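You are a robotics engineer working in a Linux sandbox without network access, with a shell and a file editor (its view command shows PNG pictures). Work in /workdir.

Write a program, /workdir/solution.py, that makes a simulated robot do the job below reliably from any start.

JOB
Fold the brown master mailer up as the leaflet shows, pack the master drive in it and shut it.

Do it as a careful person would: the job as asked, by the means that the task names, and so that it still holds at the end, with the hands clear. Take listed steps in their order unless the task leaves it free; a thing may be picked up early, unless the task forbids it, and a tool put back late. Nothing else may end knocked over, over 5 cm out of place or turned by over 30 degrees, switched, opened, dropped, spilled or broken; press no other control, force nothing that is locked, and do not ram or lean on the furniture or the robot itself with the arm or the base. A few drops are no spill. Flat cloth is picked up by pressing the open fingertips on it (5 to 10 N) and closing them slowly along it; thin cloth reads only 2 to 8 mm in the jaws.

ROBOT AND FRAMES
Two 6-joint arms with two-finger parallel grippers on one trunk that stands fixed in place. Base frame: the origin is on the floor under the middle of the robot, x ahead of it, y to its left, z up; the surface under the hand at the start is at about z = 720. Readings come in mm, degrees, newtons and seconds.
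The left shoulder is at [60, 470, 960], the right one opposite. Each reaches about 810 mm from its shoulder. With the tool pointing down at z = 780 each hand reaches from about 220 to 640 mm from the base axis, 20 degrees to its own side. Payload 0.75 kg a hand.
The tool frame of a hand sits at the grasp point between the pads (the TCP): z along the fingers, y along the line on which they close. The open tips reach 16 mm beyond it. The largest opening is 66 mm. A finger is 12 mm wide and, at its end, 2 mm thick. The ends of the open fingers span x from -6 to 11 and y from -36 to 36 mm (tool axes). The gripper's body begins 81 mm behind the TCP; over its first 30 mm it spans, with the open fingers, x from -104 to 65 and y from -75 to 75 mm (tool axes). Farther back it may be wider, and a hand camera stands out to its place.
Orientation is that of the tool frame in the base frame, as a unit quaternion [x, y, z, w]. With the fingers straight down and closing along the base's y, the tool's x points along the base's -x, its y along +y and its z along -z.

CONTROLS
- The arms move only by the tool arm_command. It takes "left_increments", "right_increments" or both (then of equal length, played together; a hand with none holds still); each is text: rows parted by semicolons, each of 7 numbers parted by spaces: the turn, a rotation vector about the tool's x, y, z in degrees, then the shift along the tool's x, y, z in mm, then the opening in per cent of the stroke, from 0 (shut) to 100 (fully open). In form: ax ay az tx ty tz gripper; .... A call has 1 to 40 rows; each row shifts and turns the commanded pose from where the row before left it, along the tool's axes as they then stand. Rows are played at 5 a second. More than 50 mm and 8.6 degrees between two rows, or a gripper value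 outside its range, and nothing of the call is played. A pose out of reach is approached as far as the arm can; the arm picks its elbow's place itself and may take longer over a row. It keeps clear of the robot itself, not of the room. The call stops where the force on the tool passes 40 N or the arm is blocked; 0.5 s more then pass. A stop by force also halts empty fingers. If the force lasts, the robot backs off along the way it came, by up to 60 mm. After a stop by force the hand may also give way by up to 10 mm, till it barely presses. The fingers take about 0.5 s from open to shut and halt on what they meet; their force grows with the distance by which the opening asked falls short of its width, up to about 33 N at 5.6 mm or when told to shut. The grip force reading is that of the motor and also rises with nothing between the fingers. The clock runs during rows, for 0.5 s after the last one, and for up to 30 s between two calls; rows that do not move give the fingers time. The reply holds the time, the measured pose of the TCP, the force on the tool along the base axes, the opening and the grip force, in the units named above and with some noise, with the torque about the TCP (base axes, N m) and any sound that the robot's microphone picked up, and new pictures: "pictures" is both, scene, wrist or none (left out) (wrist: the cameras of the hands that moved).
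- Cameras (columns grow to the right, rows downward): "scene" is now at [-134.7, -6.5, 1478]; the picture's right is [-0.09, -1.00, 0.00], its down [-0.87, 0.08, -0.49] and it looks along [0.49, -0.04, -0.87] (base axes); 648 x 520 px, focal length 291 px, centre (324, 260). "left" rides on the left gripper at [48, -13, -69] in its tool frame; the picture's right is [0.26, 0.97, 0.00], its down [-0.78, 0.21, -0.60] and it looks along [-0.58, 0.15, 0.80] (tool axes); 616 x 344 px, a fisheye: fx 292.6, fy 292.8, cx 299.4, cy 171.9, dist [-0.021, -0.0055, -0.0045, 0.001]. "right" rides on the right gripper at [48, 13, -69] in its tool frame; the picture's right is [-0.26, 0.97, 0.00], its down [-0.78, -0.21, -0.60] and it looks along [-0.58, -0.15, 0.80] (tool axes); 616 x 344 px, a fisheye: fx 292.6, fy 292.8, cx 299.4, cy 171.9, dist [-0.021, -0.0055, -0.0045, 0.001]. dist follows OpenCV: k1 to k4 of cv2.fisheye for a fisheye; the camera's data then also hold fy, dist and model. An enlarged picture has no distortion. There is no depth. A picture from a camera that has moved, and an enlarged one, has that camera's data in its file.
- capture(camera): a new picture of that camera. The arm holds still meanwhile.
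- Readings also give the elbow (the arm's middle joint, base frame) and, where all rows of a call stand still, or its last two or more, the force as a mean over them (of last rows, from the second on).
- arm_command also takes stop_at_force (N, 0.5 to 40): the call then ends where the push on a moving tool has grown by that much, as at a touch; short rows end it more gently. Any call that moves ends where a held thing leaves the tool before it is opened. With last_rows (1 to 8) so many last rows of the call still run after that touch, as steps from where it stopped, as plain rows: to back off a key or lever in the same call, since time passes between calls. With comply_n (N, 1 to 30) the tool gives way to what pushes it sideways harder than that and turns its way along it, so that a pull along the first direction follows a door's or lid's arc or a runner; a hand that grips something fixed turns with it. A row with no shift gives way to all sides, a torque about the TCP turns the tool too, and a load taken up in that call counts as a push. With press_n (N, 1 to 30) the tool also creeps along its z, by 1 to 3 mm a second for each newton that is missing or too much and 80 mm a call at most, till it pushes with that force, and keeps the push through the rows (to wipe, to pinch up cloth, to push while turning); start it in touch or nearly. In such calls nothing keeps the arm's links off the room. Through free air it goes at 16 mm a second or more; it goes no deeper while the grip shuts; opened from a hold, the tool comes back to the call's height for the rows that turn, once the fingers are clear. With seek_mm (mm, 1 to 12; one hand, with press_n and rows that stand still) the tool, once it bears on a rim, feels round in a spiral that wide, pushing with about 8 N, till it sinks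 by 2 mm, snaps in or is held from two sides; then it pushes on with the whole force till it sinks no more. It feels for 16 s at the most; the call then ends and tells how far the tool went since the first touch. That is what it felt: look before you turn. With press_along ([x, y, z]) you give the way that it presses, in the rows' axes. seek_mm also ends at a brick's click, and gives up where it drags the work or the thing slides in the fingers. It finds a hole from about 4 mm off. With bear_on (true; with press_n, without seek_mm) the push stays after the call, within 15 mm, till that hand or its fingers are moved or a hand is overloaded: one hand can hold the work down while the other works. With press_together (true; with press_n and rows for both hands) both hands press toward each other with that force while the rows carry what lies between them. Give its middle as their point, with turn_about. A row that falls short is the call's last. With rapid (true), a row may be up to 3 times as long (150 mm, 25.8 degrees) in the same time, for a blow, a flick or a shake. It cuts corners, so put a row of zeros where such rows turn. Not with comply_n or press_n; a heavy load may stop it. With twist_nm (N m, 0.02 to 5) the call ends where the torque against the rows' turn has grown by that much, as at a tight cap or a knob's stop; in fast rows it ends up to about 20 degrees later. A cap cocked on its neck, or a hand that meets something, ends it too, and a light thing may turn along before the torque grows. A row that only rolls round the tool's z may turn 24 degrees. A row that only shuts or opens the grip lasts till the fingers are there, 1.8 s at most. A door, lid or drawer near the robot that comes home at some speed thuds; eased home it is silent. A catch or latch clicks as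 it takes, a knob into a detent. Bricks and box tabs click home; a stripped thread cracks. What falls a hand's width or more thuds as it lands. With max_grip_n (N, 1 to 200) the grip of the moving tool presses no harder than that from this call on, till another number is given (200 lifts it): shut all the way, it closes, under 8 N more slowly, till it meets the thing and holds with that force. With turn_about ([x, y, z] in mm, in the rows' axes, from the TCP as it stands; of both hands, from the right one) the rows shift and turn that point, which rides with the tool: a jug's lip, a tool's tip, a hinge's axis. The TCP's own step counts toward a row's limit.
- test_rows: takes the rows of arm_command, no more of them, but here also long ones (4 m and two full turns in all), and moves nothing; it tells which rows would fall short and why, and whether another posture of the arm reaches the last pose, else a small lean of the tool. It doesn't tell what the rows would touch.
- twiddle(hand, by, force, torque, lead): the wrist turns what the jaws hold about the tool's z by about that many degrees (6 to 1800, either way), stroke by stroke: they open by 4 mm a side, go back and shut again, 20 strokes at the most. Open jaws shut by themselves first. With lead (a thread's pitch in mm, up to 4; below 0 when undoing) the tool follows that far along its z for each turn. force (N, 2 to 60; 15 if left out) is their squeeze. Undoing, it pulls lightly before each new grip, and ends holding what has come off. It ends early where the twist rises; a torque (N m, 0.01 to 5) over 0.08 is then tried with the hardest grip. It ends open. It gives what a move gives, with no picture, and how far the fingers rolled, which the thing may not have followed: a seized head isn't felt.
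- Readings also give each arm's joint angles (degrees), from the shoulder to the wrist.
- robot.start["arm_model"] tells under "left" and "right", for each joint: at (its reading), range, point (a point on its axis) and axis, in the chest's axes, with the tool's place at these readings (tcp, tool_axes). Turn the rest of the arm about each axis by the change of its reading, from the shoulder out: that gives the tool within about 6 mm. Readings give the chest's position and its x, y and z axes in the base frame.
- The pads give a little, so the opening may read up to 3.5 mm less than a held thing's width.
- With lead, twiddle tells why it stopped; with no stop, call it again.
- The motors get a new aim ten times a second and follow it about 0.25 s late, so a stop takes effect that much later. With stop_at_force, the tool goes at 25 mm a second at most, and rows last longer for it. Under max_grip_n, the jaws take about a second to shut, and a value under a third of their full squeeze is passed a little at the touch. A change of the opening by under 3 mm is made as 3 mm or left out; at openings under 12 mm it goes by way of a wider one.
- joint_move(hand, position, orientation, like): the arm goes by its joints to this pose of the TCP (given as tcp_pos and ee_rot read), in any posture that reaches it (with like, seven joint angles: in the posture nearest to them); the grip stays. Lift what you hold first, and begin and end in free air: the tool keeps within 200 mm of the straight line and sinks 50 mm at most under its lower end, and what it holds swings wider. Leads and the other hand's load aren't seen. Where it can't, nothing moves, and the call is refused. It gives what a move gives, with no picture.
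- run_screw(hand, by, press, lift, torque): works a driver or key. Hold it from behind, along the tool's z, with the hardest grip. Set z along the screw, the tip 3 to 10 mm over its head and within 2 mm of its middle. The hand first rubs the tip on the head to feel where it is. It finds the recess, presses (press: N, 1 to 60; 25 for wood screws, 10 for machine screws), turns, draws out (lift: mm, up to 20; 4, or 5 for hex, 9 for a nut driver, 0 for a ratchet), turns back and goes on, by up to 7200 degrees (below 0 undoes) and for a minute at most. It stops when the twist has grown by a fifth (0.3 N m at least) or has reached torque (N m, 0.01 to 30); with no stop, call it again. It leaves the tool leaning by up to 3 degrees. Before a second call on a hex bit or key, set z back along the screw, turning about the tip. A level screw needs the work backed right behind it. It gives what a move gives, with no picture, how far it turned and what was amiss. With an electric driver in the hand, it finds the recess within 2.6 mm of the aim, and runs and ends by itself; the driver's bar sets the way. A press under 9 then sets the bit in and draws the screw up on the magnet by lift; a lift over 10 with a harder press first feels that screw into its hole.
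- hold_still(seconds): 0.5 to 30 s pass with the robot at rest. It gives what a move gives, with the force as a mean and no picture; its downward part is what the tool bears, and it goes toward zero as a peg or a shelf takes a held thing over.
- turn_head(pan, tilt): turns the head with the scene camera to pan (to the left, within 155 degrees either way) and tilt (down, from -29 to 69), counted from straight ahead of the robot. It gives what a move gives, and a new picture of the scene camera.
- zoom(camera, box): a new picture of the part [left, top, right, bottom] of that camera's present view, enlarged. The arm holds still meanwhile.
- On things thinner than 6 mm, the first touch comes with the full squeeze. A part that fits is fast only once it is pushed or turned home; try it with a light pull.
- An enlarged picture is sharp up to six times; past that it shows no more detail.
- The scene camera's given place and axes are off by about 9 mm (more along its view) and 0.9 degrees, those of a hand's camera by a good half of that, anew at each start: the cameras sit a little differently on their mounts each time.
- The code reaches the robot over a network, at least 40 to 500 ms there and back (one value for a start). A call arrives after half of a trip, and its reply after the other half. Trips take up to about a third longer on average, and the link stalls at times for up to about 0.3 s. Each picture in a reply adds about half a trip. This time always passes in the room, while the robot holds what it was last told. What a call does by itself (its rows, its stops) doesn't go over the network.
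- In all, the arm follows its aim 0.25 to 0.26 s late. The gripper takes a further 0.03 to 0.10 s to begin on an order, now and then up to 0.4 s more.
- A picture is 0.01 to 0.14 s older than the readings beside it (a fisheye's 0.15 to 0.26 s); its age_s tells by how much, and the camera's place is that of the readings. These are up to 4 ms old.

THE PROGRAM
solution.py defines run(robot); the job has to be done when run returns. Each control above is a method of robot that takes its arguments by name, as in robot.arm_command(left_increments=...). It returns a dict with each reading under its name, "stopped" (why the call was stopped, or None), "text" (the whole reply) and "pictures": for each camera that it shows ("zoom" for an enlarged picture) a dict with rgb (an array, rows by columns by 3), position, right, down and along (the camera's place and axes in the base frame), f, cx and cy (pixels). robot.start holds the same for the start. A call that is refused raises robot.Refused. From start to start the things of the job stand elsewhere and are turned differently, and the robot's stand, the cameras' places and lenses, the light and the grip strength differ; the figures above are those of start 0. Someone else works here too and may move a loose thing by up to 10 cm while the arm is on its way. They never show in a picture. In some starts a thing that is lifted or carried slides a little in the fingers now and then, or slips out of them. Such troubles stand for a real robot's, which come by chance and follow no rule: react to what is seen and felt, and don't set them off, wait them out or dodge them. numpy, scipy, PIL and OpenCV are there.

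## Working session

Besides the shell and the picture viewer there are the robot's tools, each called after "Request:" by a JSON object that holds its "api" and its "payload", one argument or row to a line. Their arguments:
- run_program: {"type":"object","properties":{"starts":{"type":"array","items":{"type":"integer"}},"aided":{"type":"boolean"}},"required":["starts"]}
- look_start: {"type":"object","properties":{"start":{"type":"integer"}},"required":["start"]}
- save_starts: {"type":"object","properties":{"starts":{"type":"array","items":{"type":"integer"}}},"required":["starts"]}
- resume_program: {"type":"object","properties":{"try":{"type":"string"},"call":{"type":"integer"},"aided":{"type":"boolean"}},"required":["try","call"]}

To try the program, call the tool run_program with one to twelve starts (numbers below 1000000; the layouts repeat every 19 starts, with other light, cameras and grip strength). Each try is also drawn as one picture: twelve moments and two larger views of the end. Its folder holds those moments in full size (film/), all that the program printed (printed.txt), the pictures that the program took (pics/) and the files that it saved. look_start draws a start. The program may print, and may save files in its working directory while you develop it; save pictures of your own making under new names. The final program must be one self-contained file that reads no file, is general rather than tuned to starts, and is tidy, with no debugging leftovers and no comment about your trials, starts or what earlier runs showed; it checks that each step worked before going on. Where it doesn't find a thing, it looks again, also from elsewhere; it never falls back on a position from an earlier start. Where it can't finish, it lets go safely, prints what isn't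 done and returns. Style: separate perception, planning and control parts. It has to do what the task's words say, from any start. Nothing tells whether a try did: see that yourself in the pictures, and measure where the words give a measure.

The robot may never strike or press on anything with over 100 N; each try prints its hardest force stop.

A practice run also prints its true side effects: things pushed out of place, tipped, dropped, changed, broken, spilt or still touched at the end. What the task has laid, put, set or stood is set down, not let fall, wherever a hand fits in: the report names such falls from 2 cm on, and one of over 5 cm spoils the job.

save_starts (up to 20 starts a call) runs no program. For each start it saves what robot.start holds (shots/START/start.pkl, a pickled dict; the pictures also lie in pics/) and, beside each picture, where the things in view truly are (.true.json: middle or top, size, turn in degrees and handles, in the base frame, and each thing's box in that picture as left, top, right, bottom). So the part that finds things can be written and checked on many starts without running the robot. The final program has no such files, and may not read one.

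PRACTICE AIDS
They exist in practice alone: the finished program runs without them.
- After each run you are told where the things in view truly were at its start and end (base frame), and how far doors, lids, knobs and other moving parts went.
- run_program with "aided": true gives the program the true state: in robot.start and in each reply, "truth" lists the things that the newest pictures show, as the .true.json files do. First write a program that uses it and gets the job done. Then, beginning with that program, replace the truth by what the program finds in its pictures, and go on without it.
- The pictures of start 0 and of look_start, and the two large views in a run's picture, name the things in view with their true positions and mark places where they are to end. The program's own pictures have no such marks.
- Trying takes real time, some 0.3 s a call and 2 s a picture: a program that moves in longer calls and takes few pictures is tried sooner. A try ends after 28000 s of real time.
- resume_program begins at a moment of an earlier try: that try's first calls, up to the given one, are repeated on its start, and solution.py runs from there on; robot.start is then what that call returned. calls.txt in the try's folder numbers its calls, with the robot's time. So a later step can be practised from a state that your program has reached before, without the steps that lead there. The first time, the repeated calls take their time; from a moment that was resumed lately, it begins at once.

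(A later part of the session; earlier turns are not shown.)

Request:
{"api": "run_program", "payload": {
  "starts": [76,79,80,81,82,87,88,89,92],
  "aided": true
}}

```text
start 76: the program ran to its end; ended at 593 s after 249 calls; force stops 0; side effects: none; picture: runs/043_start76/film.png
truly, at the start (base frame, mm): brown master mailer middle [308.0, 22.0, 721.0], turned -62.0 degrees; master drive middle [388.0, -261.0, 730.0], turned -3.0 degrees; brown master mailer inside top [311.0, 24.0, 723.0], turned -62.0 degrees; brown master mailer back wall middle [381.0, 61.0, 721.0], turned to -0.0 degrees (shut 90.0, open 0.0); brown master mailer right inner wall middle [390.0, -132.0, 721.0], turned to 0.0 degrees (shut 90.0, open 0.0); brown master mailer left back ear middle [328.0, 157.0, 721.0], turned to 0.0 degrees (shut 90.0, open 0.0); brown master mailer right wall top middle [376.0, -106.0, 721.0], turned to 0.0 degrees (shut 90.0, open 0.0); brown master mailer lid middle [453.0, 100.0, 721.0], turned to -0.0 degrees (shut 90.0, open 0.0); brown master mailer left outer wall middle [254.0, 123.0, 721.0], turned to -0.0 degrees (shut 90.0, open 0.0); brown master mailer right front ear middle [288.0, -113.0, 721.0], turned to -0.0 degrees (shut 90.0, open 0.0); brown master mailer right back ear middle [432.0, -36.0, 721.0], turned to 0.0 degrees (shut 90.0, open 0.0); brown master mailer right outer wall middle [362.0, -79.0, 721.0], turned to -0.0 degrees (shut 90.0, open 0.0); brown master mailer front wall middle [235.0, -17.0, 721.0], turned to 0.0 degrees (shut 90.0, open 0.0); brown master mailer left lid wing middle [408.0, 185.0, 721.0], turned to 0.0 degrees (shut 90.0, open 0.0); brown master mailer left wall top middle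 [239.0, 149.0, 721.0], turned to 0.0 degrees (shut 90.0, open 0.0); microphone sleeve middle [450.0, -395.0, 768.0], turned -90.0 degrees
truly, at the end (base frame, mm): brown master mailer middle [359.0, 45.0, 721.0], turned -86.0 degrees; master drive middle [361.0, 46.0, 733.0], turned -86.0 degrees; brown master mailer inside top [363.0, 45.0, 723.0], turned -86.0 degrees; microphone grille middle [270.0, -395.0, 753.0], turned -90.0 degrees; microphone capsule middle [360.0, -395.0, 745.0], turned -90.0 degrees; microphone sleeve middle [450.0, -395.0, 768.0], turned -90.0 degrees; brown master mailer left wall top middle [354.0, 130.0, 775.0], turned to 79.7 degrees (shut 90.0, open 0.0); brown master mailer left outer wall middle [354.0, 134.0, 748.0], turned to 89.6 degrees (shut 90.0, open 0.0); brown master mailer left front ear middle [322.0, 128.0, 747.0], turned to 89.5 degrees (shut 90.0, open 0.0); brown master mailer left inner wall middle [354.0, 126.0, 750.0], turned to 99.4 degrees (shut 90.0, open 0.0); brown master mailer left lid wing middle [355.0, 119.0, 753.0], turned to 98.4 degrees (shut 90.0, open 0.0); brown master mailer left back ear middle [385.0, 132.0, 746.0], turned to 89.5 degrees (shut 90.0, open 0.0); brown master mailer right wall top middle [364.0, -40.0, 775.0], turned to 80.0 degrees (shut 90.0, open 0.0); brown master mailer right front ear middle [332.0, -42.0, 747.0], turned to 89.5 degrees (shut 90.0, open 0.0); brown master mailer right outer wall middle [365.0, -43.0, 748.0], turned to 89.6 degrees (shut 90.0, open 0.0); brown master mailer right inner wall middle [364.0, -36.0, 750.0], turned to 99.1 degrees (shut 90.0, open 0.0)
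truly, parts that move: brown master mailer back wall turns from 90 (shut) to 0 (open) degrees: -0 at the start, -0.1 to 92.4 on the way, 91 at the end; brown master mailer right inner wall turns from 90 (shut) to 0 (open) degrees: 0 at the start, -7.6 to 102.7 on the way, 99.1 at the end; brown master mailer left back ear turns from 90 (shut) to 0 (open) degrees: 0 at the start, -26 to 157 on the way, 89.5 at the end; brown master mailer right wall top turns from 90 (shut) to 0 (open) degrees: 0 at the start, -11 to 93.3 on the way, 80 at the end; brown master mailer lid turns from 90 (shut) to 0 (open) degrees: -0 at the start, -75.5 to 91.4 on the way, 91.4 at the end; brown master mailer left outer wall turns from 90 (shut) to 0 (open) degrees: -0 at the start, -0.1 to 90.5 on the way, 89.6 at the end; brown master mailer right front ear turns from 90 (shut) to 0 (open) degrees: -0 at the start, -19 to 172 on the way, 89.5 at the end; brown master mailer right back ear turns from 90 (shut) to 0 (open) degrees: 0 at the start, -11.8 to 164.2 on the way, 89.5 at the end
The mailer is folded, packed and shut.

start 79: the program ran to its end; ended at 625 s after 251 calls; force stops 0; side effects: none; picture: runs/043_start79/film.png
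truly, at the start (base frame, mm): brown master mailer middle [303.0, 135.0, 721.0], turned -63.0 degrees; master drive middle [293.0, -152.0, 730.0], turned -99.0 degrees; brown master mailer inside top [306.0, 137.0, 723.0], turned -63.0 degrees; brown master mailer right inner wall middle [381.0, -20.0, 721.0], turned to 0.0 degrees (shut 90.0, open 0.0); brown master mailer right wall top middle [367.0, 6.0, 721.0], turned to 0.0 degrees (shut 90.0, open 0.0); brown master mailer right front ear middle [279.0, 1.0, 721.0], turned to -0.0 degrees (shut 90.0, open 0.0); brown master mailer right outer wall middle [354.0, 33.0, 721.0], turned to -0.0 degrees (shut 90.0, open 0.0); brown master mailer left lid wing middle [408.0, 296.0, 721.0], turned to 0.0 degrees (shut 90.0, open 0.0); brown master mailer lid middle [450.0, 209.0, 721.0], turned to -0.0 degrees (shut 90.0, open 0.0); brown master mailer left back ear middle [327.0, 270.0, 721.0], turned to 0.0 degrees (shut 90.0, open 0.0); brown master mailer tuck flap middle [519.0, 244.0, 721.0], turned to -0.0 degrees (shut 90.0, open 0.0); brown master mailer back wall middle [377.0, 173.0, 721.0], turned to -0.0 degrees (shut 90.0, open 0.0); brown master mailer right back ear middle [425.0, 74.0, 721.0], turned to 0.0 degrees (shut 90.0, open 0.0); microphone grille middle [270.0, -345.0, 753.0], turned -90.0 degrees; brown master mailer front wall middle [229.0, 98.0, 721.0], turned to 0.0 degrees (shut 90.0, open 0.0); brown master mailer left outer wall middle [251.0, 238.0, 721.0], turned to -0.0 degrees (shut 90.0, open 0.0)
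truly, at the end (base frame, mm): brown master mailer middle [341.0, 49.0, 721.0], turned -86.0 degrees; brown master mailer inside top [345.0, 50.0, 723.0], turned -86.0 degrees; microphone grille middle [270.0, -345.0, 753.0], turned -90.0 degrees; microphone capsule middle [360.0, -345.0, 745.0], turned -90.0 degrees; microphone sleeve middle [450.0, -345.0, 768.0], turned -90.0 degrees; brown master mailer left wall top middle [336.0, 134.0, 775.0], turned to 79.0 degrees (shut 90.0, open 0.0); brown master mailer left outer wall middle [336.0, 138.0, 748.0], turned to 89.6 degrees (shut 90.0, open 0.0); brown master mailer left front ear middle [304.0, 132.0, 747.0], turned to 89.5 degrees (shut 90.0, open 0.0); brown master mailer left inner wall middle [336.0, 131.0, 750.0], turned to 100.1 degrees (shut 90.0, open 0.0); brown master mailer left lid wing middle [337.0, 123.0, 753.0], turned to 98.4 degrees (shut 90.0, open 0.0); brown master mailer right wall top middle [347.0, -36.0, 775.0], turned to 81.0 degrees (shut 90.0, open 0.0); brown master mailer left back ear middle [367.0, 136.0, 746.0], turned to 89.5 degrees (shut 90.0, open 0.0); brown master mailer right front ear middle [315.0, -38.0, 747.0], turned to 89.5 degrees (shut 90.0, open 0.0); brown master mailer right outer wall middle [347.0, -39.0, 748.0], turned to 89.5 degrees (shut 90.0, open 0.0); brown master mailer right inner wall middle [347.0, -32.0, 750.0], turned to 98.1 degrees (shut 90.0, open 0.0); valve microphone chassis middle [380.0, -485.0, 796.0], turned -90.0 degrees
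truly, parts that move: brown master mailer right inner wall turns from 90 (shut) to 0 (open) degrees: 0 at the start, -6.5 to 99.8 on the way, 98.1 at the end; brown master mailer right wall top turns from 90 (shut) to 0 (open) degrees: 0 at the start, -8.8 to 97.8 on the way, 81 at the end; brown master mailer right front ear turns from 90 (shut) to 0 (open) degrees: -0 at the start, -23.5 to 172 on the way, 89.5 at the end; brown master mailer right outer wall turns from 90 (shut) to 0 (open) degrees: -0 at the start, -0.1 to 90.6 on the way, 89.5 at the end; brown master mailer left lid wing turns from 90 (shut) to 0 (open) degrees: 0 at the start, -33.1 to 172 on the way, 98.4 at the end; brown master mailer lid turns from 90 (shut) to 0 (open) degrees: -0 at the start, -76.5 to 91.4 on the way, 91.4 at the end; brown master mailer left back ear turns from 90 (shut) to 0 (open) degrees: 0 at the start, -35.2 to 159 on the way, 89.5 at the end; brown master mailer tuck flap turns from 90 (shut) to 0 (open) degrees: -0 at the start, -0 to 125.4 on the way, 88.1 at the end
The mailer is folded, packed and shut.

start 80: the program ran to its end; ended at 571 s after 244 calls; force stops 0; side effects: none; picture: runs/043_start80/film.png
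truly, at the start (base frame, mm): brown master mailer middle [293.0, 35.0, 721.0], turned -111.0 degrees; master drive middle [366.0, -249.0, 730.0], turned 8.0 degrees; brown master mailer inside top [297.0, 34.0, 723.0], turned -111.0 degrees; microphone sleeve middle [400.0, -445.0, 768.0], turned -90.0 degrees; brown master mailer right lid wing middle [414.0, -113.0, 721.0], turned to 0.0 degrees (shut 90.0, open 0.0); microphone capsule middle [310.0, -445.0, 745.0], turned -90.0 degrees; brown master mailer right back ear middle [331.0, -96.0, 721.0], turned to 0.0 degrees (shut 90.0, open 0.0); brown master mailer left outer wall middle [333.0, 143.0, 721.0], turned to -0.0 degrees (shut 90.0, open 0.0); brown master mailer left wall top middle [344.0, 171.0, 721.0], turned to 0.0 degrees (shut 90.0, open 0.0); brown master mailer left back ear middle [408.0, 109.0, 721.0], turned to 0.0 degrees (shut 90.0, open 0.0); brown master mailer left inner wall middle [354.0, 198.0, 721.0], turned to 0.0 degrees (shut 90.0, open 0.0); brown master mailer tuck flap middle [520.0, -50.0, 721.0], turned to -0.0 degrees (shut 90.0, open 0.0); brown master mailer left front ear middle [255.0, 166.0, 721.0], turned to -0.0 degrees (shut 90.0, open 0.0); brown master mailer back wall middle [371.0, 6.0, 721.0], turned to -0.0 degrees (shut 90.0, open 0.0); blackened valve middle [720.0, -280.0, 752.0], turned -90.0 degrees; microphone grille middle [220.0, -445.0, 753.0], turned -90.0 degrees
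truly, at the end (base frame, mm): brown master mailer middle [348.0, 47.0, 721.0], turned -88.0 degrees; master drive middle [345.0, 48.0, 733.0], turned 92.0 degrees; brown master mailer inside top [352.0, 47.0, 723.0], turned -88.0 degrees; brown master mailer left wall top middle [346.0, 132.0, 775.0], turned to 79.5 degrees (shut 90.0, open 0.0); microphone grille middle [220.0, -445.0, 753.0], turned -90.0 degrees; microphone sleeve middle [400.0, -445.0, 768.0], turned -90.0 degrees; microphone capsule middle [310.0, -445.0, 745.0], turned -90.0 degrees; brown master mailer left outer wall middle [345.0, 136.0, 748.0], turned to 89.6 degrees (shut 90.0, open 0.0); brown master mailer left front ear middle [313.0, 131.0, 747.0], turned to 89.5 degrees (shut 90.0, open 0.0); brown master mailer right wall top middle [351.0, -38.0, 775.0], turned to 79.0 degrees (shut 90.0, open 0.0); brown master mailer left inner wall middle [346.0, 129.0, 750.0], turned to 99.6 degrees (shut 90.0, open 0.0); brown master mailer left lid wing middle [346.0, 122.0, 753.0], turned to 97.6 degrees (shut 90.0, open 0.0); brown master mailer left back ear middle [377.0, 133.0, 746.0], turned to 89.5 degrees (shut 90.0, open 0.0); brown master mailer right front ear middle [319.0, -39.0, 747.0], turned to 89.5 degrees (shut 90.0, open 0.0); brown master mailer right outer wall middle [351.0, -41.0, 748.0], turned to 89.6 degrees (shut 90.0, open 0.0); brown master mailer right inner wall middle [351.0, -34.0, 750.0], turned to 100.1 degrees (shut 90.0, open 0.0)
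truly, parts that move: brown master mailer right lid wing turns from 90 (shut) to 0 (open) degrees: 0 at the start, -0.2 to 172 on the way, 97.3 at the end; brown master mailer right back ear turns from 90 (shut) to 0 (open) degrees: 0 at the start, -16 to 160.1 on the way, 89.5 at the end; brown master mailer left outer wall turns from 90 (shut) to 0 (open) degrees: -0 at the start, -0 to 90.5 on the way, 89.6 at the end; brown master mailer left wall top turns from 90 (shut) to 0 (open) degrees: 0 at the start, 0 to 91.1 on the way, 79.5 at the end; brown master mailer left back ear turns from 90 (shut) to 0 (open) degrees: 0 at the start, -34.8 to 163.9 on the way, 89.5 at the end; brown master mailer left inner wall turns from 90 (shut) to 0 (open) degrees: 0 at the start, 0 to 105.4 on the way, 99.6 at the end; brown master mailer tuck flap turns from 90 (shut) to 0 (open) degrees: -0 at the start, -0.3 to 116.1 on the way, 88.2 at the end; brown master mailer left front ear turns from 90 (shut) to 0 (open) degrees: -0 at the start, -29.4 to 155 on the way, 89.5 at the end
The mailer is folded, packed and shut.

start 81: the program ran to its end; ended at 608 s after 245 calls; force stops 0; side effects: none; picture: runs/043_start81/film.png
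truly, at the start (base frame, mm): brown master mailer middle [351.0, -4.0, 721.0], turned -66.0 degrees; master drive middle [391.0, -248.0, 730.0], turned 13.0 degrees; brown master mailer inside top [355.0, -2.0, 723.0], turned -66.0 degrees; microphone sleeve middle [450.0, -445.0, 768.0], turned -90.0 degrees; microphone capsule middle [360.0, -445.0, 745.0], turned -90.0 degrees; brown master mailer right inner wall middle [421.0, -163.0, 721.0], turned to 0.0 degrees (shut 90.0, open 0.0); microphone grille middle [270.0, -445.0, 753.0], turned -90.0 degrees; brown master mailer right wall top middle [410.0, -136.0, 721.0], turned to 0.0 degrees (shut 90.0, open 0.0); brown master mailer right front ear middle [321.0, -137.0, 721.0], turned to -0.0 degrees (shut 90.0, open 0.0); brown master mailer right outer wall middle [398.0, -109.0, 721.0], turned to -0.0 degrees (shut 90.0, open 0.0); brown master mailer left outer wall middle [305.0, 102.0, 721.0], turned to -0.0 degrees (shut 90.0, open 0.0); brown master mailer left wall top middle [293.0, 129.0, 721.0], turned to 0.0 degrees (shut 90.0, open 0.0); brown master mailer left back ear middle [382.0, 130.0, 721.0], turned to 0.0 degrees (shut 90.0, open 0.0); brown master mailer left inner wall middle [281.0, 156.0, 721.0], turned to 0.0 degrees (shut 90.0, open 0.0); brown master mailer right back ear middle [470.0, -71.0, 721.0], turned to 0.0 degrees (shut 90.0, open 0.0); brown master mailer left front ear middle [232.0, 64.0, 721.0], turned to -0.0 degrees (shut 90.0, open 0.0)
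truly, at the end (base frame, mm): brown master mailer middle [358.0, 50.0, 721.0], turned -83.0 degrees; master drive middle [361.0, 48.0, 733.0], turned 96.0 degrees; brown master mailer inside top [362.0, 51.0, 723.0], turned -83.0 degrees; brown master mailer left wall top middle [348.0, 135.0, 775.0], turned to 80.0 degrees (shut 90.0, open 0.0); microphone grille middle [270.0, -445.0, 753.0], turned -90.0 degrees; brown master mailer left outer wall middle [348.0, 138.0, 748.0], turned to 89.6 degrees (shut 90.0, open 0.0); brown master mailer left front ear middle [316.0, 131.0, 747.0], turned to 89.5 degrees (shut 90.0, open 0.0); microphone capsule middle [360.0, -445.0, 745.0], turned -90.0 degrees; brown master mailer left inner wall middle [349.0, 131.0, 750.0], turned to 99.1 degrees (shut 90.0, open 0.0); brown master mailer left lid wing middle [350.0, 124.0, 753.0], turned to 98.5 degrees (shut 90.0, open 0.0); brown master mailer left back ear middle [379.0, 138.0, 746.0], turned to 89.5 degrees (shut 90.0, open 0.0); microphone sleeve middle [450.0, -445.0, 768.0], turned -90.0 degrees; brown master mailer right wall top middle [368.0, -34.0, 775.0], turned to 79.9 degrees (shut 90.0, open 0.0); brown master mailer right front ear middle [336.0, -38.0, 747.0], turned to 89.5 degrees (shut 90.0, open 0.0); brown master mailer right outer wall middle [368.0, -38.0, 748.0], turned to 89.6 degrees (shut 90.0, open 0.0); brown master mailer right inner wall middle [367.0, -31.0, 750.0], turned to 99.2 degrees (shut 90.0, open 0.0)
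truly, parts that move: brown master mailer right inner wall turns from 90 (shut) to 0 (open) degrees: 0 at the start, -7.6 to 101.5 on the way, 99.2 at the end; brown master mailer right wall top turns from 90 (shut) to 0 (open) degrees: 0 at the start, -10.8 to 95.7 on the way, 79.9 at the end; brown master mailer right front ear turns from 90 (shut) to 0 (open) degrees: -0 at the start, -27.8 to 172 on the way, 89.5 at the end; brown master mailer right outer wall turns from 90 (shut) to 0 (open) degrees: -0 at the start, -0 to 90.5 on the way, 89.6 at the end; brown master mailer left outer wall turns from 90 (shut) to 0 (open) degrees: -0 at the start, -0.1 to 90.5 on the way, 89.6 at the end; brown master mailer left wall top turns from 90 (shut) to 0 (open) degrees: 0 at the start, 0 to 97.9 on the way, 80 at the end; brown master mailer left back ear turns from 90 (shut) to 0 (open) degrees: 0 at the start, -26.6 to 159.1 on the way, 89.5 at the end; brown master mailer left inner wall turns from 90 (shut) to 0 (open) degrees: 0 at the start, 0 to 107.6 on the way, 99.1 at the end
The mailer is folded, packed and shut.

start 82: the program ran to its end; ended at 571 s after 236 calls; force stops 0; side effects: none; picture: runs/043_start82/film.png
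truly, at the start (base frame, mm): brown master mailer middle [278.0, 118.0, 721.0], turned -83.0 degrees; master drive middle [467.0, -90.0, 730.0], turned 107.0 degrees; brown master mailer inside top [282.0, 118.0, 723.0], turned -83.0 degrees; brown master mailer right inner wall middle [299.0, -55.0, 721.0], turned to 0.0 degrees (shut 90.0, open 0.0); brown master mailer right wall top middle [295.0, -26.0, 721.0], turned to 0.0 degrees (shut 90.0, open 0.0); brown master mailer right back ear middle [372.0, 18.0, 721.0], turned to 0.0 degrees (shut 90.0, open 0.0); brown master mailer right outer wall middle [292.0, 3.0, 721.0], turned to -0.0 degrees (shut 90.0, open 0.0); brown master mailer left back ear middle [347.0, 236.0, 721.0], turned to 0.0 degrees (shut 90.0, open 0.0); brown master mailer right lid wing middle [454.0, 41.0, 721.0], turned to 0.0 degrees (shut 90.0, open 0.0); brown master mailer left lid wing middle [432.0, 232.0, 721.0], turned to 0.0 degrees (shut 90.0, open 0.0); brown master mailer right front ear middle [210.0, -1.0, 721.0], turned to -0.0 degrees (shut 90.0, open 0.0); brown master mailer left outer wall middle [265.0, 232.0, 721.0], turned to -0.0 degrees (shut 90.0, open 0.0); brown master mailer back wall middle [361.0, 127.0, 721.0], turned to -0.0 degrees (shut 90.0, open 0.0); brown master mailer left wall top middle [262.0, 261.0, 721.0], turned to 0.0 degrees (shut 90.0, open 0.0); brown master mailer left inner wall middle [258.0, 291.0, 721.0], turned to 0.0 degrees (shut 90.0, open 0.0); brown master mailer lid middle [442.0, 137.0, 721.0], turned to -0.0 degrees (shut 90.0, open 0.0)
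truly, at the end (base frame, mm): brown master mailer middle [350.0, 36.0, 721.0], turned -87.0 degrees; master drive middle [352.0, 35.0, 733.0], turned 92.0 degrees; brown master mailer inside top [354.0, 36.0, 723.0], turned -87.0 degrees; microphone grille middle [270.0, -295.0, 753.0], turned -90.0 degrees; microphone capsule middle [360.0, -295.0, 745.0], turned -90.0 degrees; microphone sleeve middle [450.0, -295.0, 768.0], turned -90.0 degrees; brown master mailer left wall top middle [345.0, 121.0, 775.0], turned to 77.4 degrees (shut 90.0, open 0.0); valve microphone chassis middle [380.0, -435.0, 796.0], turned -90.0 degrees; brown master mailer left outer wall middle [345.0, 124.0, 748.0], turned to 89.6 degrees (shut 90.0, open 0.0); brown master mailer left front ear middle [313.0, 119.0, 747.0], turned to 89.5 degrees (shut 90.0, open 0.0); brown master mailer right wall top middle [354.0, -49.0, 775.0], turned to 79.9 degrees (shut 90.0, open 0.0); brown master mailer left inner wall middle [345.0, 117.0, 750.0], turned to 101.6 degrees (shut 90.0, open 0.0); brown master mailer left lid wing middle [346.0, 110.0, 753.0], turned to 98.6 degrees (shut 90.0, open 0.0); brown master mailer left back ear middle [376.0, 122.0, 746.0], turned to 89.5 degrees (shut 90.0, open 0.0); brown master mailer right front ear middle [322.0, -51.0, 747.0], turned to 89.5 degrees (shut 90.0, open 0.0); brown master mailer right outer wall middle [354.0, -53.0, 748.0], turned to 89.6 degrees (shut 90.0, open 0.0)
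truly, parts that move: brown master mailer right inner wall turns from 90 (shut) to 0 (open) degrees: 0 at the start, -5.3 to 114.7 on the way, 99.2 at the end; brown master mailer right wall top turns from 90 (shut) to 0 (open) degrees: 0 at the start, -7.1 to 82 on the way, 79.9 at the end; brown master mailer right back ear turns from 90 (shut) to 0 (open) degrees: 0 at the start, -20.2 to 163.4 on the way, 89.5 at the end; brown master mailer right outer wall turns from 90 (shut) to 0 (open) degrees: -0 at the start, -0 to 90.5 on the way, 89.6 at the end; brown master mailer left back ear turns from 90 (shut) to 0 (open) degrees: 0 at the start, -43.4 to 161.7 on the way, 89.5 at the end; brown master mailer right lid wing turns from 90 (shut) to 0 (open) degrees: 0 at the start, 0 to 172 on the way, 98.6 at the end; brown master mailer left lid wing turns from 90 (shut) to 0 (open) degrees: 0 at the start, -34.8 to 172 on the way, 98.6 at the end; brown master mailer right front ear turns from 90 (shut) to 0 (open) degrees: -0 at the start, -27.8 to 152.2 on the way, 89.5 at the end
The mailer is folded, packed and shut.

start 87: the program ran to its end; ended at 551 s after 208 calls; force stops 0; side effects: none; picture: runs/043_start87/film.png
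truly, at the start (base frame, mm): brown master mailer middle [286.0, 143.0, 721.0], turned -82.0 degrees; master drive middle [261.0, -158.0, 730.0], turned -126.0 degrees; brown master mailer inside top [290.0, 144.0, 723.0], turned -82.0 degrees; brown master mailer right inner wall middle [310.0, -29.0, 721.0], turned to 0.0 degrees (shut 90.0, open 0.0); brown master mailer right wall top middle [306.0, 0.0, 721.0], turned to 0.0 degrees (shut 90.0, open 0.0); brown master mailer right outer wall middle [302.0, 29.0, 721.0], turned to -0.0 degrees (shut 90.0, open 0.0); brown master mailer right front ear middle [220.0, 23.0, 721.0], turned to -0.0 degrees (shut 90.0, open 0.0); brown master mailer left back ear middle [351.0, 263.0, 721.0], turned to 0.0 degrees (shut 90.0, open 0.0); brown master mailer left lid wing middle [436.0, 261.0, 721.0], turned to 0.0 degrees (shut 90.0, open 0.0); brown master mailer right back ear middle [382.0, 46.0, 721.0], turned to 0.0 degrees (shut 90.0, open 0.0); brown master mailer left wall top middle [266.0, 286.0, 721.0], turned to 0.0 degrees (shut 90.0, open 0.0); brown master mailer left inner wall middle [262.0, 316.0, 721.0], turned to 0.0 degrees (shut 90.0, open 0.0); brown master mailer left outer wall middle [270.0, 257.0, 721.0], turned to -0.0 degrees (shut 90.0, open 0.0); brown master mailer back wall middle [368.0, 155.0, 721.0], turned to -0.0 degrees (shut 90.0, open 0.0); brown master mailer lid middle [449.0, 166.0, 721.0], turned to -0.0 degrees (shut 90.0, open 0.0); brown master mailer front wall middle [204.0, 131.0, 721.0], turned to 0.0 degrees (shut 90.0, open 0.0)
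truly, at the end (base frame, mm): brown master mailer middle [376.0, 46.0, 721.0], turned -90.0 degrees; master drive middle [497.0, -129.0, 730.0], turned -91.0 degrees; brown master mailer inside top [380.0, 46.0, 723.0], turned -90.0 degrees; microphone grille middle [270.0, -295.0, 753.0], turned -90.0 degrees; microphone capsule middle [360.0, -296.0, 745.0], turned -90.0 degrees; microphone sleeve middle [450.0, -295.0, 768.0], turned -90.0 degrees; brown master mailer right inner wall middle [377.0, -98.0, 770.0], turned to 59.7 degrees (shut 90.0, open 0.0); brown master mailer left lid wing middle [455.0, 143.0, 828.0], turned to -2.5 degrees (shut 90.0, open 0.0); brown master mailer left inner wall middle [376.0, 220.0, 724.0], turned to 1.3 degrees (shut 90.0, open 0.0); brown master mailer left wall top middle [376.0, 191.0, 722.0], turned to 1.2 degrees (shut 90.0, open 0.0); valve microphone chassis middle [380.0, -435.0, 796.0], turned -90.0 degrees; brown master mailer right wall top middle [377.0, -95.0, 742.0], turned to 8.0 degrees (shut 90.0, open 0.0); brown master mailer left front ear middle [343.0, 134.0, 748.0], turned to 83.0 degrees (shut 90.0, open 0.0); brown master mailer right lid wing middle [455.0, -50.0, 828.0], turned to -1.3 degrees (shut 90.0, open 0.0); brown master mailer left outer wall middle [376.0, 161.0, 722.0], turned to 0.9 degrees (shut 90.0, open 0.0); brown master mailer left back ear middle [412.0, 134.0, 750.0], turned to 83.7 degrees (shut 90.0, open 0.0)
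truly, parts that move: brown master mailer right inner wall turns from 90 (shut) to 0 (open) degrees: 0 at the start, -7 to 129.7 on the way, 59.7 at the end; brown master mailer right wall top turns from 90 (shut) to 0 (open) degrees: 0 at the start, -15.8 to 82.8 on the way, 8 at the end; brown master mailer right outer wall turns from 90 (shut) to 0 (open) degrees: -0 at the start, -0.1 to 90 on the way, 20.9 at the end; brown master mailer right front ear turns from 90 (shut) to 0 (open) degrees: -0 at the start, -21.7 to 172 on the way, 84.8 at the end; brown master mailer left back ear turns from 90 (shut) to 0 (open) degrees: 0 at the start, -37.6 to 158.8 on the way, 83.7 at the end; brown master mailer left lid wing turns from 90 (shut) to 0 (open) degrees: 0 at the start, -35.2 to 61.6 on the way, -2.5 at the end; brown master mailer right back ear turns from 90 (shut) to 0 (open) degrees: 0 at the start, -18 to 165.3 on the way, 87.2 at the end; brown master mailer left wall top turns from 90 (shut) to 0 (open) degrees: 0 at the start, 0 to 2.5 on the way, 1.2 at the end
rolling the right side wall in: the tabs have not clicked into their slots
rolling the right side wall in: the tabs have not clicked into their slots
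rolling the right side wall in: the tabs have not clicked into their slots
Not done: rolling the right side wall in, rolling the left side wall in, folding the left wing, folding the right wing, folding the tuck flap, packing the drive, shutting the lid

start 88: the program ran to its end; ended at 459 s after 194 calls; force stops 0; side effects: none; picture: runs/043_start88/film.png
truly, at the start (base frame, mm): brown master mailer middle [315.0, 104.0, 721.0], turned -88.0 degrees; master drive middle [510.0, -174.0, 730.0], turned -57.0 degrees; brown master mailer inside top [319.0, 104.0, 723.0], turned -88.0 degrees; brown master mailer right inner wall middle [322.0, -70.0, 721.0], turned to 0.0 degrees (shut 90.0, open 0.0); brown master mailer right wall top middle [321.0, -41.0, 721.0], turned to 0.0 degrees (shut 90.0, open 0.0); brown master mailer right back ear middle [401.0, -2.0, 721.0], turned to 0.0 degrees (shut 90.0, open 0.0); brown master mailer right outer wall middle [320.0, -11.0, 721.0], turned to -0.0 degrees (shut 90.0, open 0.0); brown master mailer right lid wing middle [484.0, 14.0, 721.0], turned to 0.0 degrees (shut 90.0, open 0.0); brown master mailer right front ear middle [238.0, -9.0, 721.0], turned to -0.0 degrees (shut 90.0, open 0.0); brown master mailer left wall top middle [309.0, 249.0, 721.0], turned to 0.0 degrees (shut 90.0, open 0.0); brown master mailer left outer wall middle [310.0, 219.0, 721.0], turned to -0.0 degrees (shut 90.0, open 0.0); microphone sleeve middle [450.0, -345.0, 768.0], turned -90.0 degrees; brown master mailer left back ear middle [392.0, 217.0, 721.0], turned to 0.0 degrees (shut 90.0, open 0.0); brown master mailer left inner wall middle [308.0, 278.0, 721.0], turned to 0.0 degrees (shut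 90.0, open 0.0); brown master mailer back wall middle [398.0, 107.0, 721.0], turned to -0.0 degrees (shut 90.0, open 0.0); microphone capsule middle [360.0, -345.0, 745.0], turned -90.0 degrees
truly, at the end (base frame, mm): brown master mailer middle [371.0, 46.0, 721.0], turned -89.0 degrees; master drive middle [510.0, -174.0, 730.0], turned -57.0 degrees; brown master mailer inside top [375.0, 46.0, 723.0], turned -89.0 degrees; microphone grille middle [270.0, -345.0, 753.0], turned -90.0 degrees; microphone capsule middle [360.0, -345.0, 745.0], turned -90.0 degrees; microphone sleeve middle [450.0, -345.0, 768.0], turned -90.0 degrees; brown master mailer left lid wing middle [448.0, 143.0, 828.0], turned to 0.9 degrees (shut 90.0, open 0.0); brown master mailer right inner wall middle [374.0, -101.0, 766.0], turned to 59.7 degrees (shut 90.0, open 0.0); brown master mailer left inner wall middle [368.0, 220.0, 724.0], turned to 1.3 degrees (shut 90.0, open 0.0); brown master mailer left wall top middle [368.0, 190.0, 722.0], turned to 1.3 degrees (shut 90.0, open 0.0); brown master mailer right wall top middle [374.0, -96.0, 739.0], turned to 8.9 degrees (shut 90.0, open 0.0); brown master mailer left front ear middle [336.0, 133.0, 748.0], turned to 82.9 degrees (shut 90.0, open 0.0); brown master mailer right lid wing middle [452.0, -49.0, 828.0], turned to 0.8 degrees (shut 90.0, open 0.0); brown master mailer left outer wall middle [369.0, 161.0, 722.0], turned to 0.8 degrees (shut 90.0, open 0.0); brown master mailer left back ear middle [405.0, 133.0, 750.0], turned to 85.1 degrees (shut 90.0, open 0.0); brown master mailer right front ear middle [340.0, -42.0, 748.0], turned to 84.5 degrees (shut 90.0, open 0.0)
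truly, parts that move: brown master mailer right inner wall turns from 90 (shut) to 0 (open) degrees: 0 at the start, -5.8 to 130.2 on the way, 59.7 at the end; brown master mailer right wall top turns from 90 (shut) to 0 (open) degrees: 0 at the start, -8.7 to 76.1 on the way, 8.9 at the end; brown master mailer right back ear turns from 90 (shut) to 0 (open) degrees: 0 at the start, -19.7 to 167.3 on the way, 87.3 at the end; brown master mailer right outer wall turns from 90 (shut) to 0 (open) degrees: -0 at the start, -0.1 to 90.6 on the way, 17.3 at the end; brown master mailer right lid wing turns from 90 (shut) to 0 (open) degrees: 0 at the start, 0 to 2.1 on the way, 0.8 at the end; brown master mailer right front ear turns from 90 (shut) to 0 (open) degrees: -0 at the start, -27.2 to 172 on the way, 84.5 at the end; brown master mailer left wall top turns from 90 (shut) to 0 (open) degrees: 0 at the start, 0 to 2.1 on the way, 1.3 at the end; brown master mailer left outer wall turns from 90 (shut) to 0 (open) degrees: -0 at the start, -0 to 6.6 on the way, 0.8 at the end
rolling the right side wall in: the tabs have not clicked into their slots
rolling the right side wall in: the tabs have not clicked into their slots
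rolling the right side wall in: the tabs have not clicked into their slots
Not done: rolling the right side wall in, rolling the left side wall in, folding the left wing, folding the right wing, folding the tuck flap, packing the drive, shutting the lid

start 89: the program ran to its end; ended at 592 s after 234 calls; force stops 0; side effects: none; picture: runs/043_start89/film.png
truly, at the start (base frame, mm): brown master mailer middle [279.0, 140.0, 721.0], turned -82.0 degrees; master drive middle [510.0, -91.0, 730.0], turned -94.0 degrees; brown master mailer inside top [283.0, 141.0, 723.0], turned -82.0 degrees; brown master mailer right inner wall middle [304.0, -32.0, 721.0], turned to 0.0 degrees (shut 90.0, open 0.0); brown master mailer right wall top middle [300.0, -3.0, 721.0], turned to 0.0 degrees (shut 90.0, open 0.0); brown master mailer right outer wall middle [295.0, 26.0, 721.0], turned to -0.0 degrees (shut 90.0, open 0.0); brown master mailer right back ear middle [375.0, 43.0, 721.0], turned to 0.0 degrees (shut 90.0, open 0.0); brown master mailer right front ear middle [214.0, 20.0, 721.0], turned to -0.0 degrees (shut 90.0, open 0.0); brown master mailer right lid wing middle [457.0, 68.0, 721.0], turned to 0.0 degrees (shut 90.0, open 0.0); brown master mailer left lid wing middle [429.0, 259.0, 721.0], turned to 0.0 degrees (shut 90.0, open 0.0); brown master mailer left back ear middle [344.0, 260.0, 721.0], turned to 0.0 degrees (shut 90.0, open 0.0); brown master mailer back wall middle [361.0, 152.0, 721.0], turned to -0.0 degrees (shut 90.0, open 0.0); brown master mailer lid middle [442.0, 164.0, 721.0], turned to -0.0 degrees (shut 90.0, open 0.0); brown master mailer tuck flap middle [519.0, 174.0, 721.0], turned to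 -0.0 degrees (shut 90.0, open 0.0); brown master mailer front wall middle [197.0, 129.0, 721.0], turned to 0.0 degrees (shut 90.0, open 0.0); microphone grille middle [270.0, -345.0, 753.0], turned -90.0 degrees
truly, at the end (base frame, mm): brown master mailer middle [357.0, 46.0, 721.0], turned -86.0 degrees; master drive middle [360.0, 45.0, 733.0], turned -86.0 degrees; brown master mailer inside top [361.0, 47.0, 723.0], turned -86.0 degrees; microphone grille middle [270.0, -345.0, 753.0], turned -90.0 degrees; microphone capsule middle [360.0, -345.0, 745.0], turned -90.0 degrees; microphone sleeve middle [450.0, -345.0, 768.0], turned -90.0 degrees; brown master mailer left wall top middle [352.0, 131.0, 775.0], turned to 79.7 degrees (shut 90.0, open 0.0); brown master mailer left outer wall middle [351.0, 135.0, 748.0], turned to 89.6 degrees (shut 90.0, open 0.0); brown master mailer left front ear middle [319.0, 129.0, 747.0], turned to 89.5 degrees (shut 90.0, open 0.0); brown master mailer right wall top middle [363.0, -39.0, 775.0], turned to 79.1 degrees (shut 90.0, open 0.0); brown master mailer left inner wall middle [352.0, 128.0, 750.0], turned to 99.4 degrees (shut 90.0, open 0.0); brown master mailer left lid wing middle [352.0, 120.0, 753.0], turned to 98.8 degrees (shut 90.0, open 0.0); brown master mailer left back ear middle [383.0, 133.0, 746.0], turned to 89.5 degrees (shut 90.0, open 0.0); brown master mailer right front ear middle [331.0, -41.0, 747.0], turned to 89.5 degrees (shut 90.0, open 0.0); brown master mailer right outer wall middle [363.0, -42.0, 748.0], turned to 89.6 degrees (shut 90.0, open 0.0); valve microphone chassis middle [380.0, -485.0, 796.0], turned -90.0 degrees
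truly, parts that move: brown master mailer right inner wall turns from 90 (shut) to 0 (open) degrees: 0 at the start, -3.1 to 110 on the way, 100 at the end; brown master mailer right wall top turns from 90 (shut) to 0 (open) degrees: 0 at the start, -4.4 to 79.9 on the way, 79.1 at the end; brown master mailer right outer wall turns from 90 (shut) to 0 (open) degrees: -0 at the start, -0 to 90.5 on the way, 89.6 at the end; brown master mailer right back ear turns from 90 (shut) to 0 (open) degrees: 0 at the start, -16.8 to 161.8 on the way, 89.5 at the end; brown master mailer right front ear turns from 90 (shut) to 0 (open) degrees: -0 at the start, -20.6 to 172 on the way, 89.5 at the end; brown master mailer right lid wing turns from 90 (shut) to 0 (open) degrees: 0 at the start, 0 to 172 on the way, 102.1 at the end; brown master mailer left lid wing turns from 90 (shut) to 0 (open) degrees: 0 at the start, -32.5 to 172 on the way, 98.8 at the end; brown master mailer left back ear turns from 90 (shut) to 0 (open) degrees: 0 at the start, -36.2 to 161.9 on the way, 89.5 at the end
The mailer is folded, packed and shut.

start 92: the program ran to its end; ended at 671 s after 250 calls; force stops 0; side effects: none; picture: runs/043_start92/film.png
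truly, at the start (base frame, mm): brown master mailer middle [307.0, 159.0, 721.0], turned -63.0 degrees; master drive middle [294.0, -136.0, 730.0], turned -26.0 degrees; brown master mailer inside top [311.0, 161.0, 723.0], turned -63.0 degrees; brown master mailer left lid wing middle [410.0, 321.0, 721.0], turned to 0.0 degrees (shut 90.0, open 0.0); brown master mailer tuck flap middle [522.0, 270.0, 721.0], turned to -0.0 degrees (shut 90.0, open 0.0); brown master mailer lid middle [453.0, 235.0, 721.0], turned to -0.0 degrees (shut 90.0, open 0.0); brown master mailer right inner wall middle [387.0, 5.0, 721.0], turned to 0.0 degrees (shut 90.0, open 0.0); brown master mailer right wall top middle [373.0, 31.0, 721.0], turned to 0.0 degrees (shut 90.0, open 0.0); brown master mailer right outer wall middle [360.0, 57.0, 721.0], turned to -0.0 degrees (shut 90.0, open 0.0); brown master mailer left back ear middle [330.0, 294.0, 721.0], turned to 0.0 degrees (shut 90.0, open 0.0); brown master mailer right front ear middle [285.0, 25.0, 721.0], turned to -0.0 degrees (shut 90.0, open 0.0); brown master mailer back wall middle [381.0, 197.0, 721.0], turned to -0.0 degrees (shut 90.0, open 0.0); brown master mailer right lid wing middle [498.0, 150.0, 721.0], turned to 0.0 degrees (shut 90.0, open 0.0); mailer leaflet middle [678.0, 158.0, 853.0], turned -94.0 degrees; brown master mailer right back ear middle [430.0, 99.0, 721.0], turned to 0.0 degrees (shut 90.0, open 0.0); brown master mailer front wall middle [234.0, 122.0, 721.0], turned to 0.0 degrees (shut 90.0, open 0.0)
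truly, at the end (base frame, mm): brown master mailer middle [352.0, 51.0, 721.0], turned -86.0 degrees; brown master mailer inside top [356.0, 51.0, 723.0], turned -86.0 degrees; microphone sleeve middle [400.0, -295.0, 768.0], turned -90.0 degrees; microphone grille middle [220.0, -295.0, 753.0], turned -90.0 degrees; microphone capsule middle [310.0, -295.0, 745.0], turned -90.0 degrees; brown master mailer left wall top middle [346.0, 136.0, 775.0], turned to 80.1 degrees (shut 90.0, open 0.0); valve microphone chassis middle [330.0, -435.0, 796.0], turned -90.0 degrees; brown master mailer left outer wall middle [346.0, 139.0, 748.0], turned to 89.6 degrees (shut 90.0, open 0.0); brown master mailer left front ear middle [314.0, 133.0, 747.0], turned to 89.5 degrees (shut 90.0, open 0.0); brown master mailer left inner wall middle [346.0, 132.0, 750.0], turned to 99.0 degrees (shut 90.0, open 0.0); brown master mailer left lid wing middle [347.0, 124.0, 753.0], turned to 100.2 degrees (shut 90.0, open 0.0); brown master mailer left back ear middle [377.0, 138.0, 746.0], turned to 89.5 degrees (shut 90.0, open 0.0); brown master mailer right wall top middle [357.0, -34.0, 775.0], turned to 79.5 degrees (shut 90.0, open 0.0); brown master mailer right front ear middle [325.0, -36.0, 747.0], turned to 89.5 degrees (shut 90.0, open 0.0); brown master mailer right outer wall middle [358.0, -38.0, 748.0], turned to 89.6 degrees (shut 90.0, open 0.0); brown master mailer right inner wall middle [357.0, -31.0, 750.0], turned to 99.6 degrees (shut 90.0, open 0.0)
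truly, parts that move: brown master mailer left lid wing turns from 90 (shut) to 0 (open) degrees: 0 at the start, -31.4 to 172 on the way, 100.2 at the end; brown master mailer tuck flap turns from 90 (shut) to 0 (open) degrees: -0 at the start, -0.7 to 117.4 on the way, 88.3 at the end; brown master mailer lid turns from 90 (shut) to 0 (open) degrees: -0 at the start, -73.7 to 91.2 on the way, 91.2 at the end; brown master mailer right inner wall turns from 90 (shut) to 0 (open) degrees: 0 at the start, -5 to 100.3 on the way, 99.6 at the end; brown master mailer right wall top turns from 90 (shut) to 0 (open) degrees: 0 at the start, -7.1 to 80.1 on the way, 79.5 at the end; brown master mailer right outer wall turns from 90 (shut) to 0 (open) degrees: -0 at the start, -0.1 to 90.5 on the way, 89.6 at the end; brown master mailer left back ear turns from 90 (shut) to 0 (open) degrees: 0 at the start, -39.4 to 163.4 on the way, 89.5 at the end; brown master mailer right front ear turns from 90 (shut) to 0 (open) degrees: -0 at the start, -20.3 to 172 on the way, 89.5 at the end
The mailer is folded, packed and shut.
```

```bash
cd /workdir; for s in 87 88; do echo "=== $s"; awk '/right_back_wall|roll_side/{f=1} f' runs/043_start$s/out.txt | head -48 | cut -c1-200; done
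```

```text
=== 87
135 363 right_back_wall (389 133 -92) B=72 |r 95 124 85 e -2 -3 1 F -3 5 -1 o0 
136 365 right_back_wall (388 134 -92 t1) B=92 lid=-5 rw=2 |r 100 70 109 e 3 3 -1 F 5 -6 2 o0 
137 367 right_back_wall (389 133 -92) B=89 |r 172 97 102 e 0 2 -2 F 3 -4 4 o0 
   see 138 sh 0.95 d(1.0 0.2 0.1) B 90/89
139 370 roll_side |r 212 -6 7 e 2 1 -2 F -1 3 -2 o0 
140 372 roll_side (390 135 -92 t10) lo=6 lt=2 li=2 |l -44 -58 44 e 1 1 -1 F -1 -3 2 o2 
141 374 roll_side |r 185 -6 7 e 3 2 -2 F -4 3 -3 o0 
142 377 roll_side (389 136 -91) B=87 lo=1 ro=14 rt=9 ri=8 |l -40 -58 32 e -3 0 -2 F 2 2 -6 o2 |r 183 -6 13 e 2 3 -3 F 0 0 3 o0 
143 384 roll_side (390 136 -91) B=89 rbe=121 ro=76 rt=83 ri=28 |r 53 -10 54 e -7 0 14 F 6 1 -11 o47 
144 388 slide (380 55 -89) |l -40 -58 33 e -4 3 -1 F 5 2 -1 o2 |r 53 -10 54 e -10 4 14 F 5 -1 -7 o47 
145 389 slide (380 54 -89) |l -40 -58 32 e -4 3 -2 F 5 2 -6 o2 
146 393 seat_tabs (379 52 -89) B=92 lid=-8 rbe=125 ro=90 rt=-16 ri=130 rw=-1 |r 77 -10 51 e -17 3 19 F 8 -3 -7 o23 
147 396 seat_tabs rbe=122 ro=88 rt=8 ri=110 |r 79 -11 56 e -16 2 26 F -7 6 -23 o23 
148 399 seat_tabs (382 54 -88) rbe=120 ro=89 rt=20 ri=100 |r 82 -11 61 e -14 7 31 F -6 6 -26 o9 
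149 404 seat_tabs (378 43 -90) B=88 rt=5 ri=54 |r 186 -28 129 e 1 3 -1 F 2 -4 1 o0 
   see 150 sh 0.91 d(-7.7 0.3 0.2) ro 38/89 rt 26/5 ri 40/54
## rolling the right side wall in: the tabs have not clicked into their slots
151 407 draw_back F=87 |l -45 -59 33 e 1 1 -1 F 1 2 -1 o26 
152 409 draw_back (378 50 -90) ro=39 |l -60 -61 79 e -1 -1 -0 F -2 -2 2 o26 
153 411 rise rbe=87 |l -128 -62 151 e 2 -2 1 F -2 -3 1 o26 
154 415 withdraw |l -271 -72 240 e -1 -3 -0 F 0 -3 0 o66 
155 417 draw_back |r 193 -30 129 e 1 2 -1 F 1 -2 1 o0 
156 419 draw_back |r 218 -31 172 e 1 0 -2 F 2 -4 2 o0 
157 420 rise |r 218 -32 172 e 1 0 -2 F 2 -2 2 o0 
158 422 withdraw |r 313 -65 241 e 3 3 1 F 1 -3 -0 o66 
   see 159 sh 0.92 d(-0.3 0.1 0.2) 
160 427 steady |l -88 -68 114 e 2 -1 2 F 2 2 -1 o40 |r 189 -27 130 e -1 2 -0 F -2 2 -1 o0 
   see 161 sh 0.90 d(-0.2 0.3 0.3) 
162 432 steady (380 50 -89) F=90 B=87 |l -42 -58 31 e -1 -1 -3 F 0 0 -6 o2 
   see 163 sh 0.92 d(-0.5 0.5 0.4) 
164 435 roll_side |r 207 -4 9 e -1 2 -0 F -1 3 -4 o0 
165 437 roll_side (378 52 -90 t11) lo=6 |l -46 -58 45 e 0 -1 0 F -2 -2 3 o2 
166 439 roll_side (379 52 -90 t11) |r 182 -4 7 e 1 0 -2 F -2 2 -3 o0 
167 442 roll_side (377 51 -90) lo=1 |l -42 -58 31 e -2 -3 -3 F 3 2 -4 o2 |r 180 -2 13 e 2 1 -3 F 0 0 2 o0 
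168 450 roll_side (381 54 -87) B=88 ro=6 rt=48 ri=112 |r 79 -4 25 e 18 6 -14 F -1 0 -3 o46 
169 451 slide (379 52 -89) B=86 ro=16 rt=44 |l -42 -57 31 e -4 2 -3 F 3 0 -0 o2 |r 66 -7 36 e 5 5 -3 F 2 -2 1 o46 
170 453 slide (378 51 -89) ro=18 |l -42 -58 32 e -3 1 -2 F 0 -1 -0 o2 
171 456 seat_tabs (372 46 -90) B=85 rfe=89 ro=16 rt=36 ri=107 |r 84 -6 31 e -5 -3 -1 F 8 -2 -0 o2 
172 459 seat_tabs (374 48 -90) rfe=86 ro=18 ri=105 |r 88 -6 31 e -3 0 1 F -4 2 -3 o4 
173 462 seat_tabs (373 48 -90) F=92 rt=34 |r 89 -6 31 e -2 0 1 F -6 3 -4 o4 
174 468 seat_tabs (371 46 -92) rt=16 ri=70 |r 189 -19 129 e 0 1 -1 F 2 -3 2 o0 
   see 175 sh 0.93 d(0.5 0.4 0.1) ro 28/16 rt 33/16 ri 54/70
## rolling the right side wall in: the tabs have not clicked into their slots
176 471 draw_back (371 47 -92) F=87 |l -41 -57 32 e 0 -4 -2 F 0 1 1 o26 
177 473 draw_back (371 46 -92) ro=28 |l -63 -55 79 e 0 -1 -0 F -2 -2 2 o26 
178 475 rise |l -131 -56 148 e 2 -1 -2 F -2 -3 2 o26 
179 479 withdraw |l -273 -71 240 e 0 -2 -0 F -2 -3 -1 o66 
180 481 draw_back |r 189 -20 130 e 1 -1 -0 F 1 -1 1 o0 
=== 88
121 295 right_back_wall B=71 |r 92 131 81 e -2 -3 -2 F -3 4 -2 o0 
122 297 right_back_wall (381 103 -93 t1) B=92 rw=2 F=92 lid=-6 |r 95 76 109 e 0 1 -0 F 4 -5 3 o0 
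123 298 right_back_wall (381 103 -93) B=89 |r 168 103 100 e -1 1 -2 F 2 -3 2 o0 
   see 124 sh 0.94 d(-1.1 5.3 0.4) B 91/89
125 301 roll_side (381 102 -93) |r 208 -4 7 e 1 -2 -2 F -2 2 -3 o0 
126 303 roll_side (383 106 -93 t10) lo=6 lt=2 li=2 F=90 |l -43 -53 43 e 2 1 -2 F -2 -3 3 o2 
127 304 roll_side (382 106 -93 t10) |r 183 -1 6 e 2 0 -3 F -2 2 -2 o0 
128 306 roll_side (383 106 -92) B=88 lo=1 ro=14 rt=8 ri=7 |l -40 -53 31 e -1 1 -3 F 2 2 -7 o2 |r 181 -3 12 e 2 0 -4 F -2 0 2 o0 
129 314 roll_side (383 104 -93) B=90 rbe=114 ro=76 rt=76 ri=38 |r 50 -7 53 e -7 -4 13 F 8 0 -10 o48 
130 316 slide (374 53 -90) lid=-8 |l -39 -53 32 e -3 3 -2 F 5 2 0 o2 |r 50 -7 53 e -11 -1 13 F 5 0 -7 o48 
131 317 slide (375 52 -90) |l -39 -52 31 e -2 4 -3 F 4 0 -8 o2 
132 321 seat_tabs (372 48 -91) B=92 ro=88 rt=-9 ri=129 lid=-11 |r 74 -6 47 e -17 -4 15 F 8 -2 -5 o29 
133 323 seat_tabs (374 50 -90) B=90 rbe=90 ro=91 rt=38 ri=130 |r 82 -6 46 e -11 0 16 F -5 4 -18 o12 
134 326 seat_tabs rt=59 ri=120 |r 83 -6 42 e -9 0 12 F -3 3 -14 o11 
135 331 seat_tabs (370 39 -92) B=89 rfe=89 rt=7 ri=56 |r 181 -18 129 e -1 0 -1 F 2 -2 2 o0 
   see 136 sh 0.96 d(-9.0 5.7 0.4) ro 39/90 rt 27/7 ri 36/56
## rolling the right side wall in: the tabs have not clicked into their slots
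137 333 draw_back (371 39 -92) F=88 |l -47 -52 31 e 2 1 -3 F 0 1 1 o26 
138 335 draw_back (371 46 -92) ro=40 |l -62 -53 78 e 1 0 -1 F -2 -2 3 o26 
139 337 rise rbe=87 |l -134 -55 149 e -1 0 -1 F -2 -3 2 o26 
140 341 withdraw |l -272 -71 239 e 0 -2 -1 F -1 -3 -0 o66 
141 342 draw_back |r 188 -21 130 e 0 -2 -0 F 2 -2 1 o0 
142 344 draw_back |r 213 -21 172 e 0 -3 -1 F 2 -3 1 o0 
143 345 rise |r 214 -21 172 e 0 -3 -1 F 1 -3 1 o0 
144 346 withdraw |r 306 -53 240 e -1 -2 -0 F 2 -2 1 o66 
   see 145 sh 0.97 d(-1.8 5.7 0.4) 
146 351 steady |l -90 -60 113 e 1 1 1 F 1 1 -0 o39 |r 186 -26 129 e -2 -3 -1 F -1 3 -2 o0 
   see 147 sh 0.95 d(-1.8 5.7 0.4) 
148 356 steady (373 46 -92) B=87 F=89 |l -41 -53 33 e 1 0 -1 F 1 0 -9 o2 
   see 149 sh 0.97 d(-1.8 5.8 0.5) 
150 358 roll_side |r 208 -2 6 e 0 -1 -3 F -1 2 -2 o0 
151 360 roll_side (374 50 -91 t9) lo=6 |l -44 -53 44 e 1 1 -1 F -2 -2 2 o2 
152 361 roll_side (374 49 -91 t9) |r 183 -5 5 e 2 -3 -4 F -1 3 -2 o0 
153 363 roll_side (374 47 -91) lo=1 |l -41 -53 34 e 0 1 -0 F 2 1 -7 o2 |r 178 -6 13 e 2 -1 -3 F -1 0 3 o0 
154 371 roll_side (378 50 -89) B=89 ro=3 rt=51 ri=110 |r 77 -5 24 e 18 4 -15 F 0 -1 -3 o46 
155 372 slide (376 50 -88) ro=13 rt=45 |l -41 -53 34 e -1 4 -0 F -1 -3 2 o2 |r 66 -8 35 e 7 2 -4 F 0 0 1 o46 
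156 373 slide (375 50 -88) |l -41 -53 33 e -1 3 -1 F -2 -3 -3 o2 
157 377 seat_tabs (371 48 -88) B=86 rfe=86 ro=16 rt=43 ri=114 |r 84 -11 33 e -6 -5 1 F 8 -2 0 o3 
158 379 seat_tabs (372 50 -88) ro=13 |r 86 -10 32 e -7 -3 2 F -3 3 -5 o4 
159 382 seat_tabs (372 50 -87) B=85 |r 87 -10 32 e -5 -1 2 F -3 3 -4 o6 
160 388 seat_tabs (371 50 -88) rt=18 ri=72 |r 190 -32 129 e -1 -1 -1 F 2 -3 2 o0 
   see 161 sh 0.96 d(-0.8 5.7 0.4) ro 26/14 rt 37/18 ri 55/72
## rolling the right side wall in: the tabs have not clicked into their slots
162 390 draw_back (371 49 -89) F=88 |l -40 -53 34 e 1 0 0 F -1 0 2 o26 
163 392 draw_back (371 48 -89) ro=26 |l -62 -52 78 e 1 0 -1 F -3 -2 2 o26 
164 394 rise |l -134 -51 149 e -1 -1 -1 F -2 -3 1 o26 
165 397 withdraw |l -272 -56 242 e 1 0 2 F 0 0 2 o66 
166 399 draw_back |r 189 -31 129 e -1 -3 -1 F 1 -2 1 o0 
```

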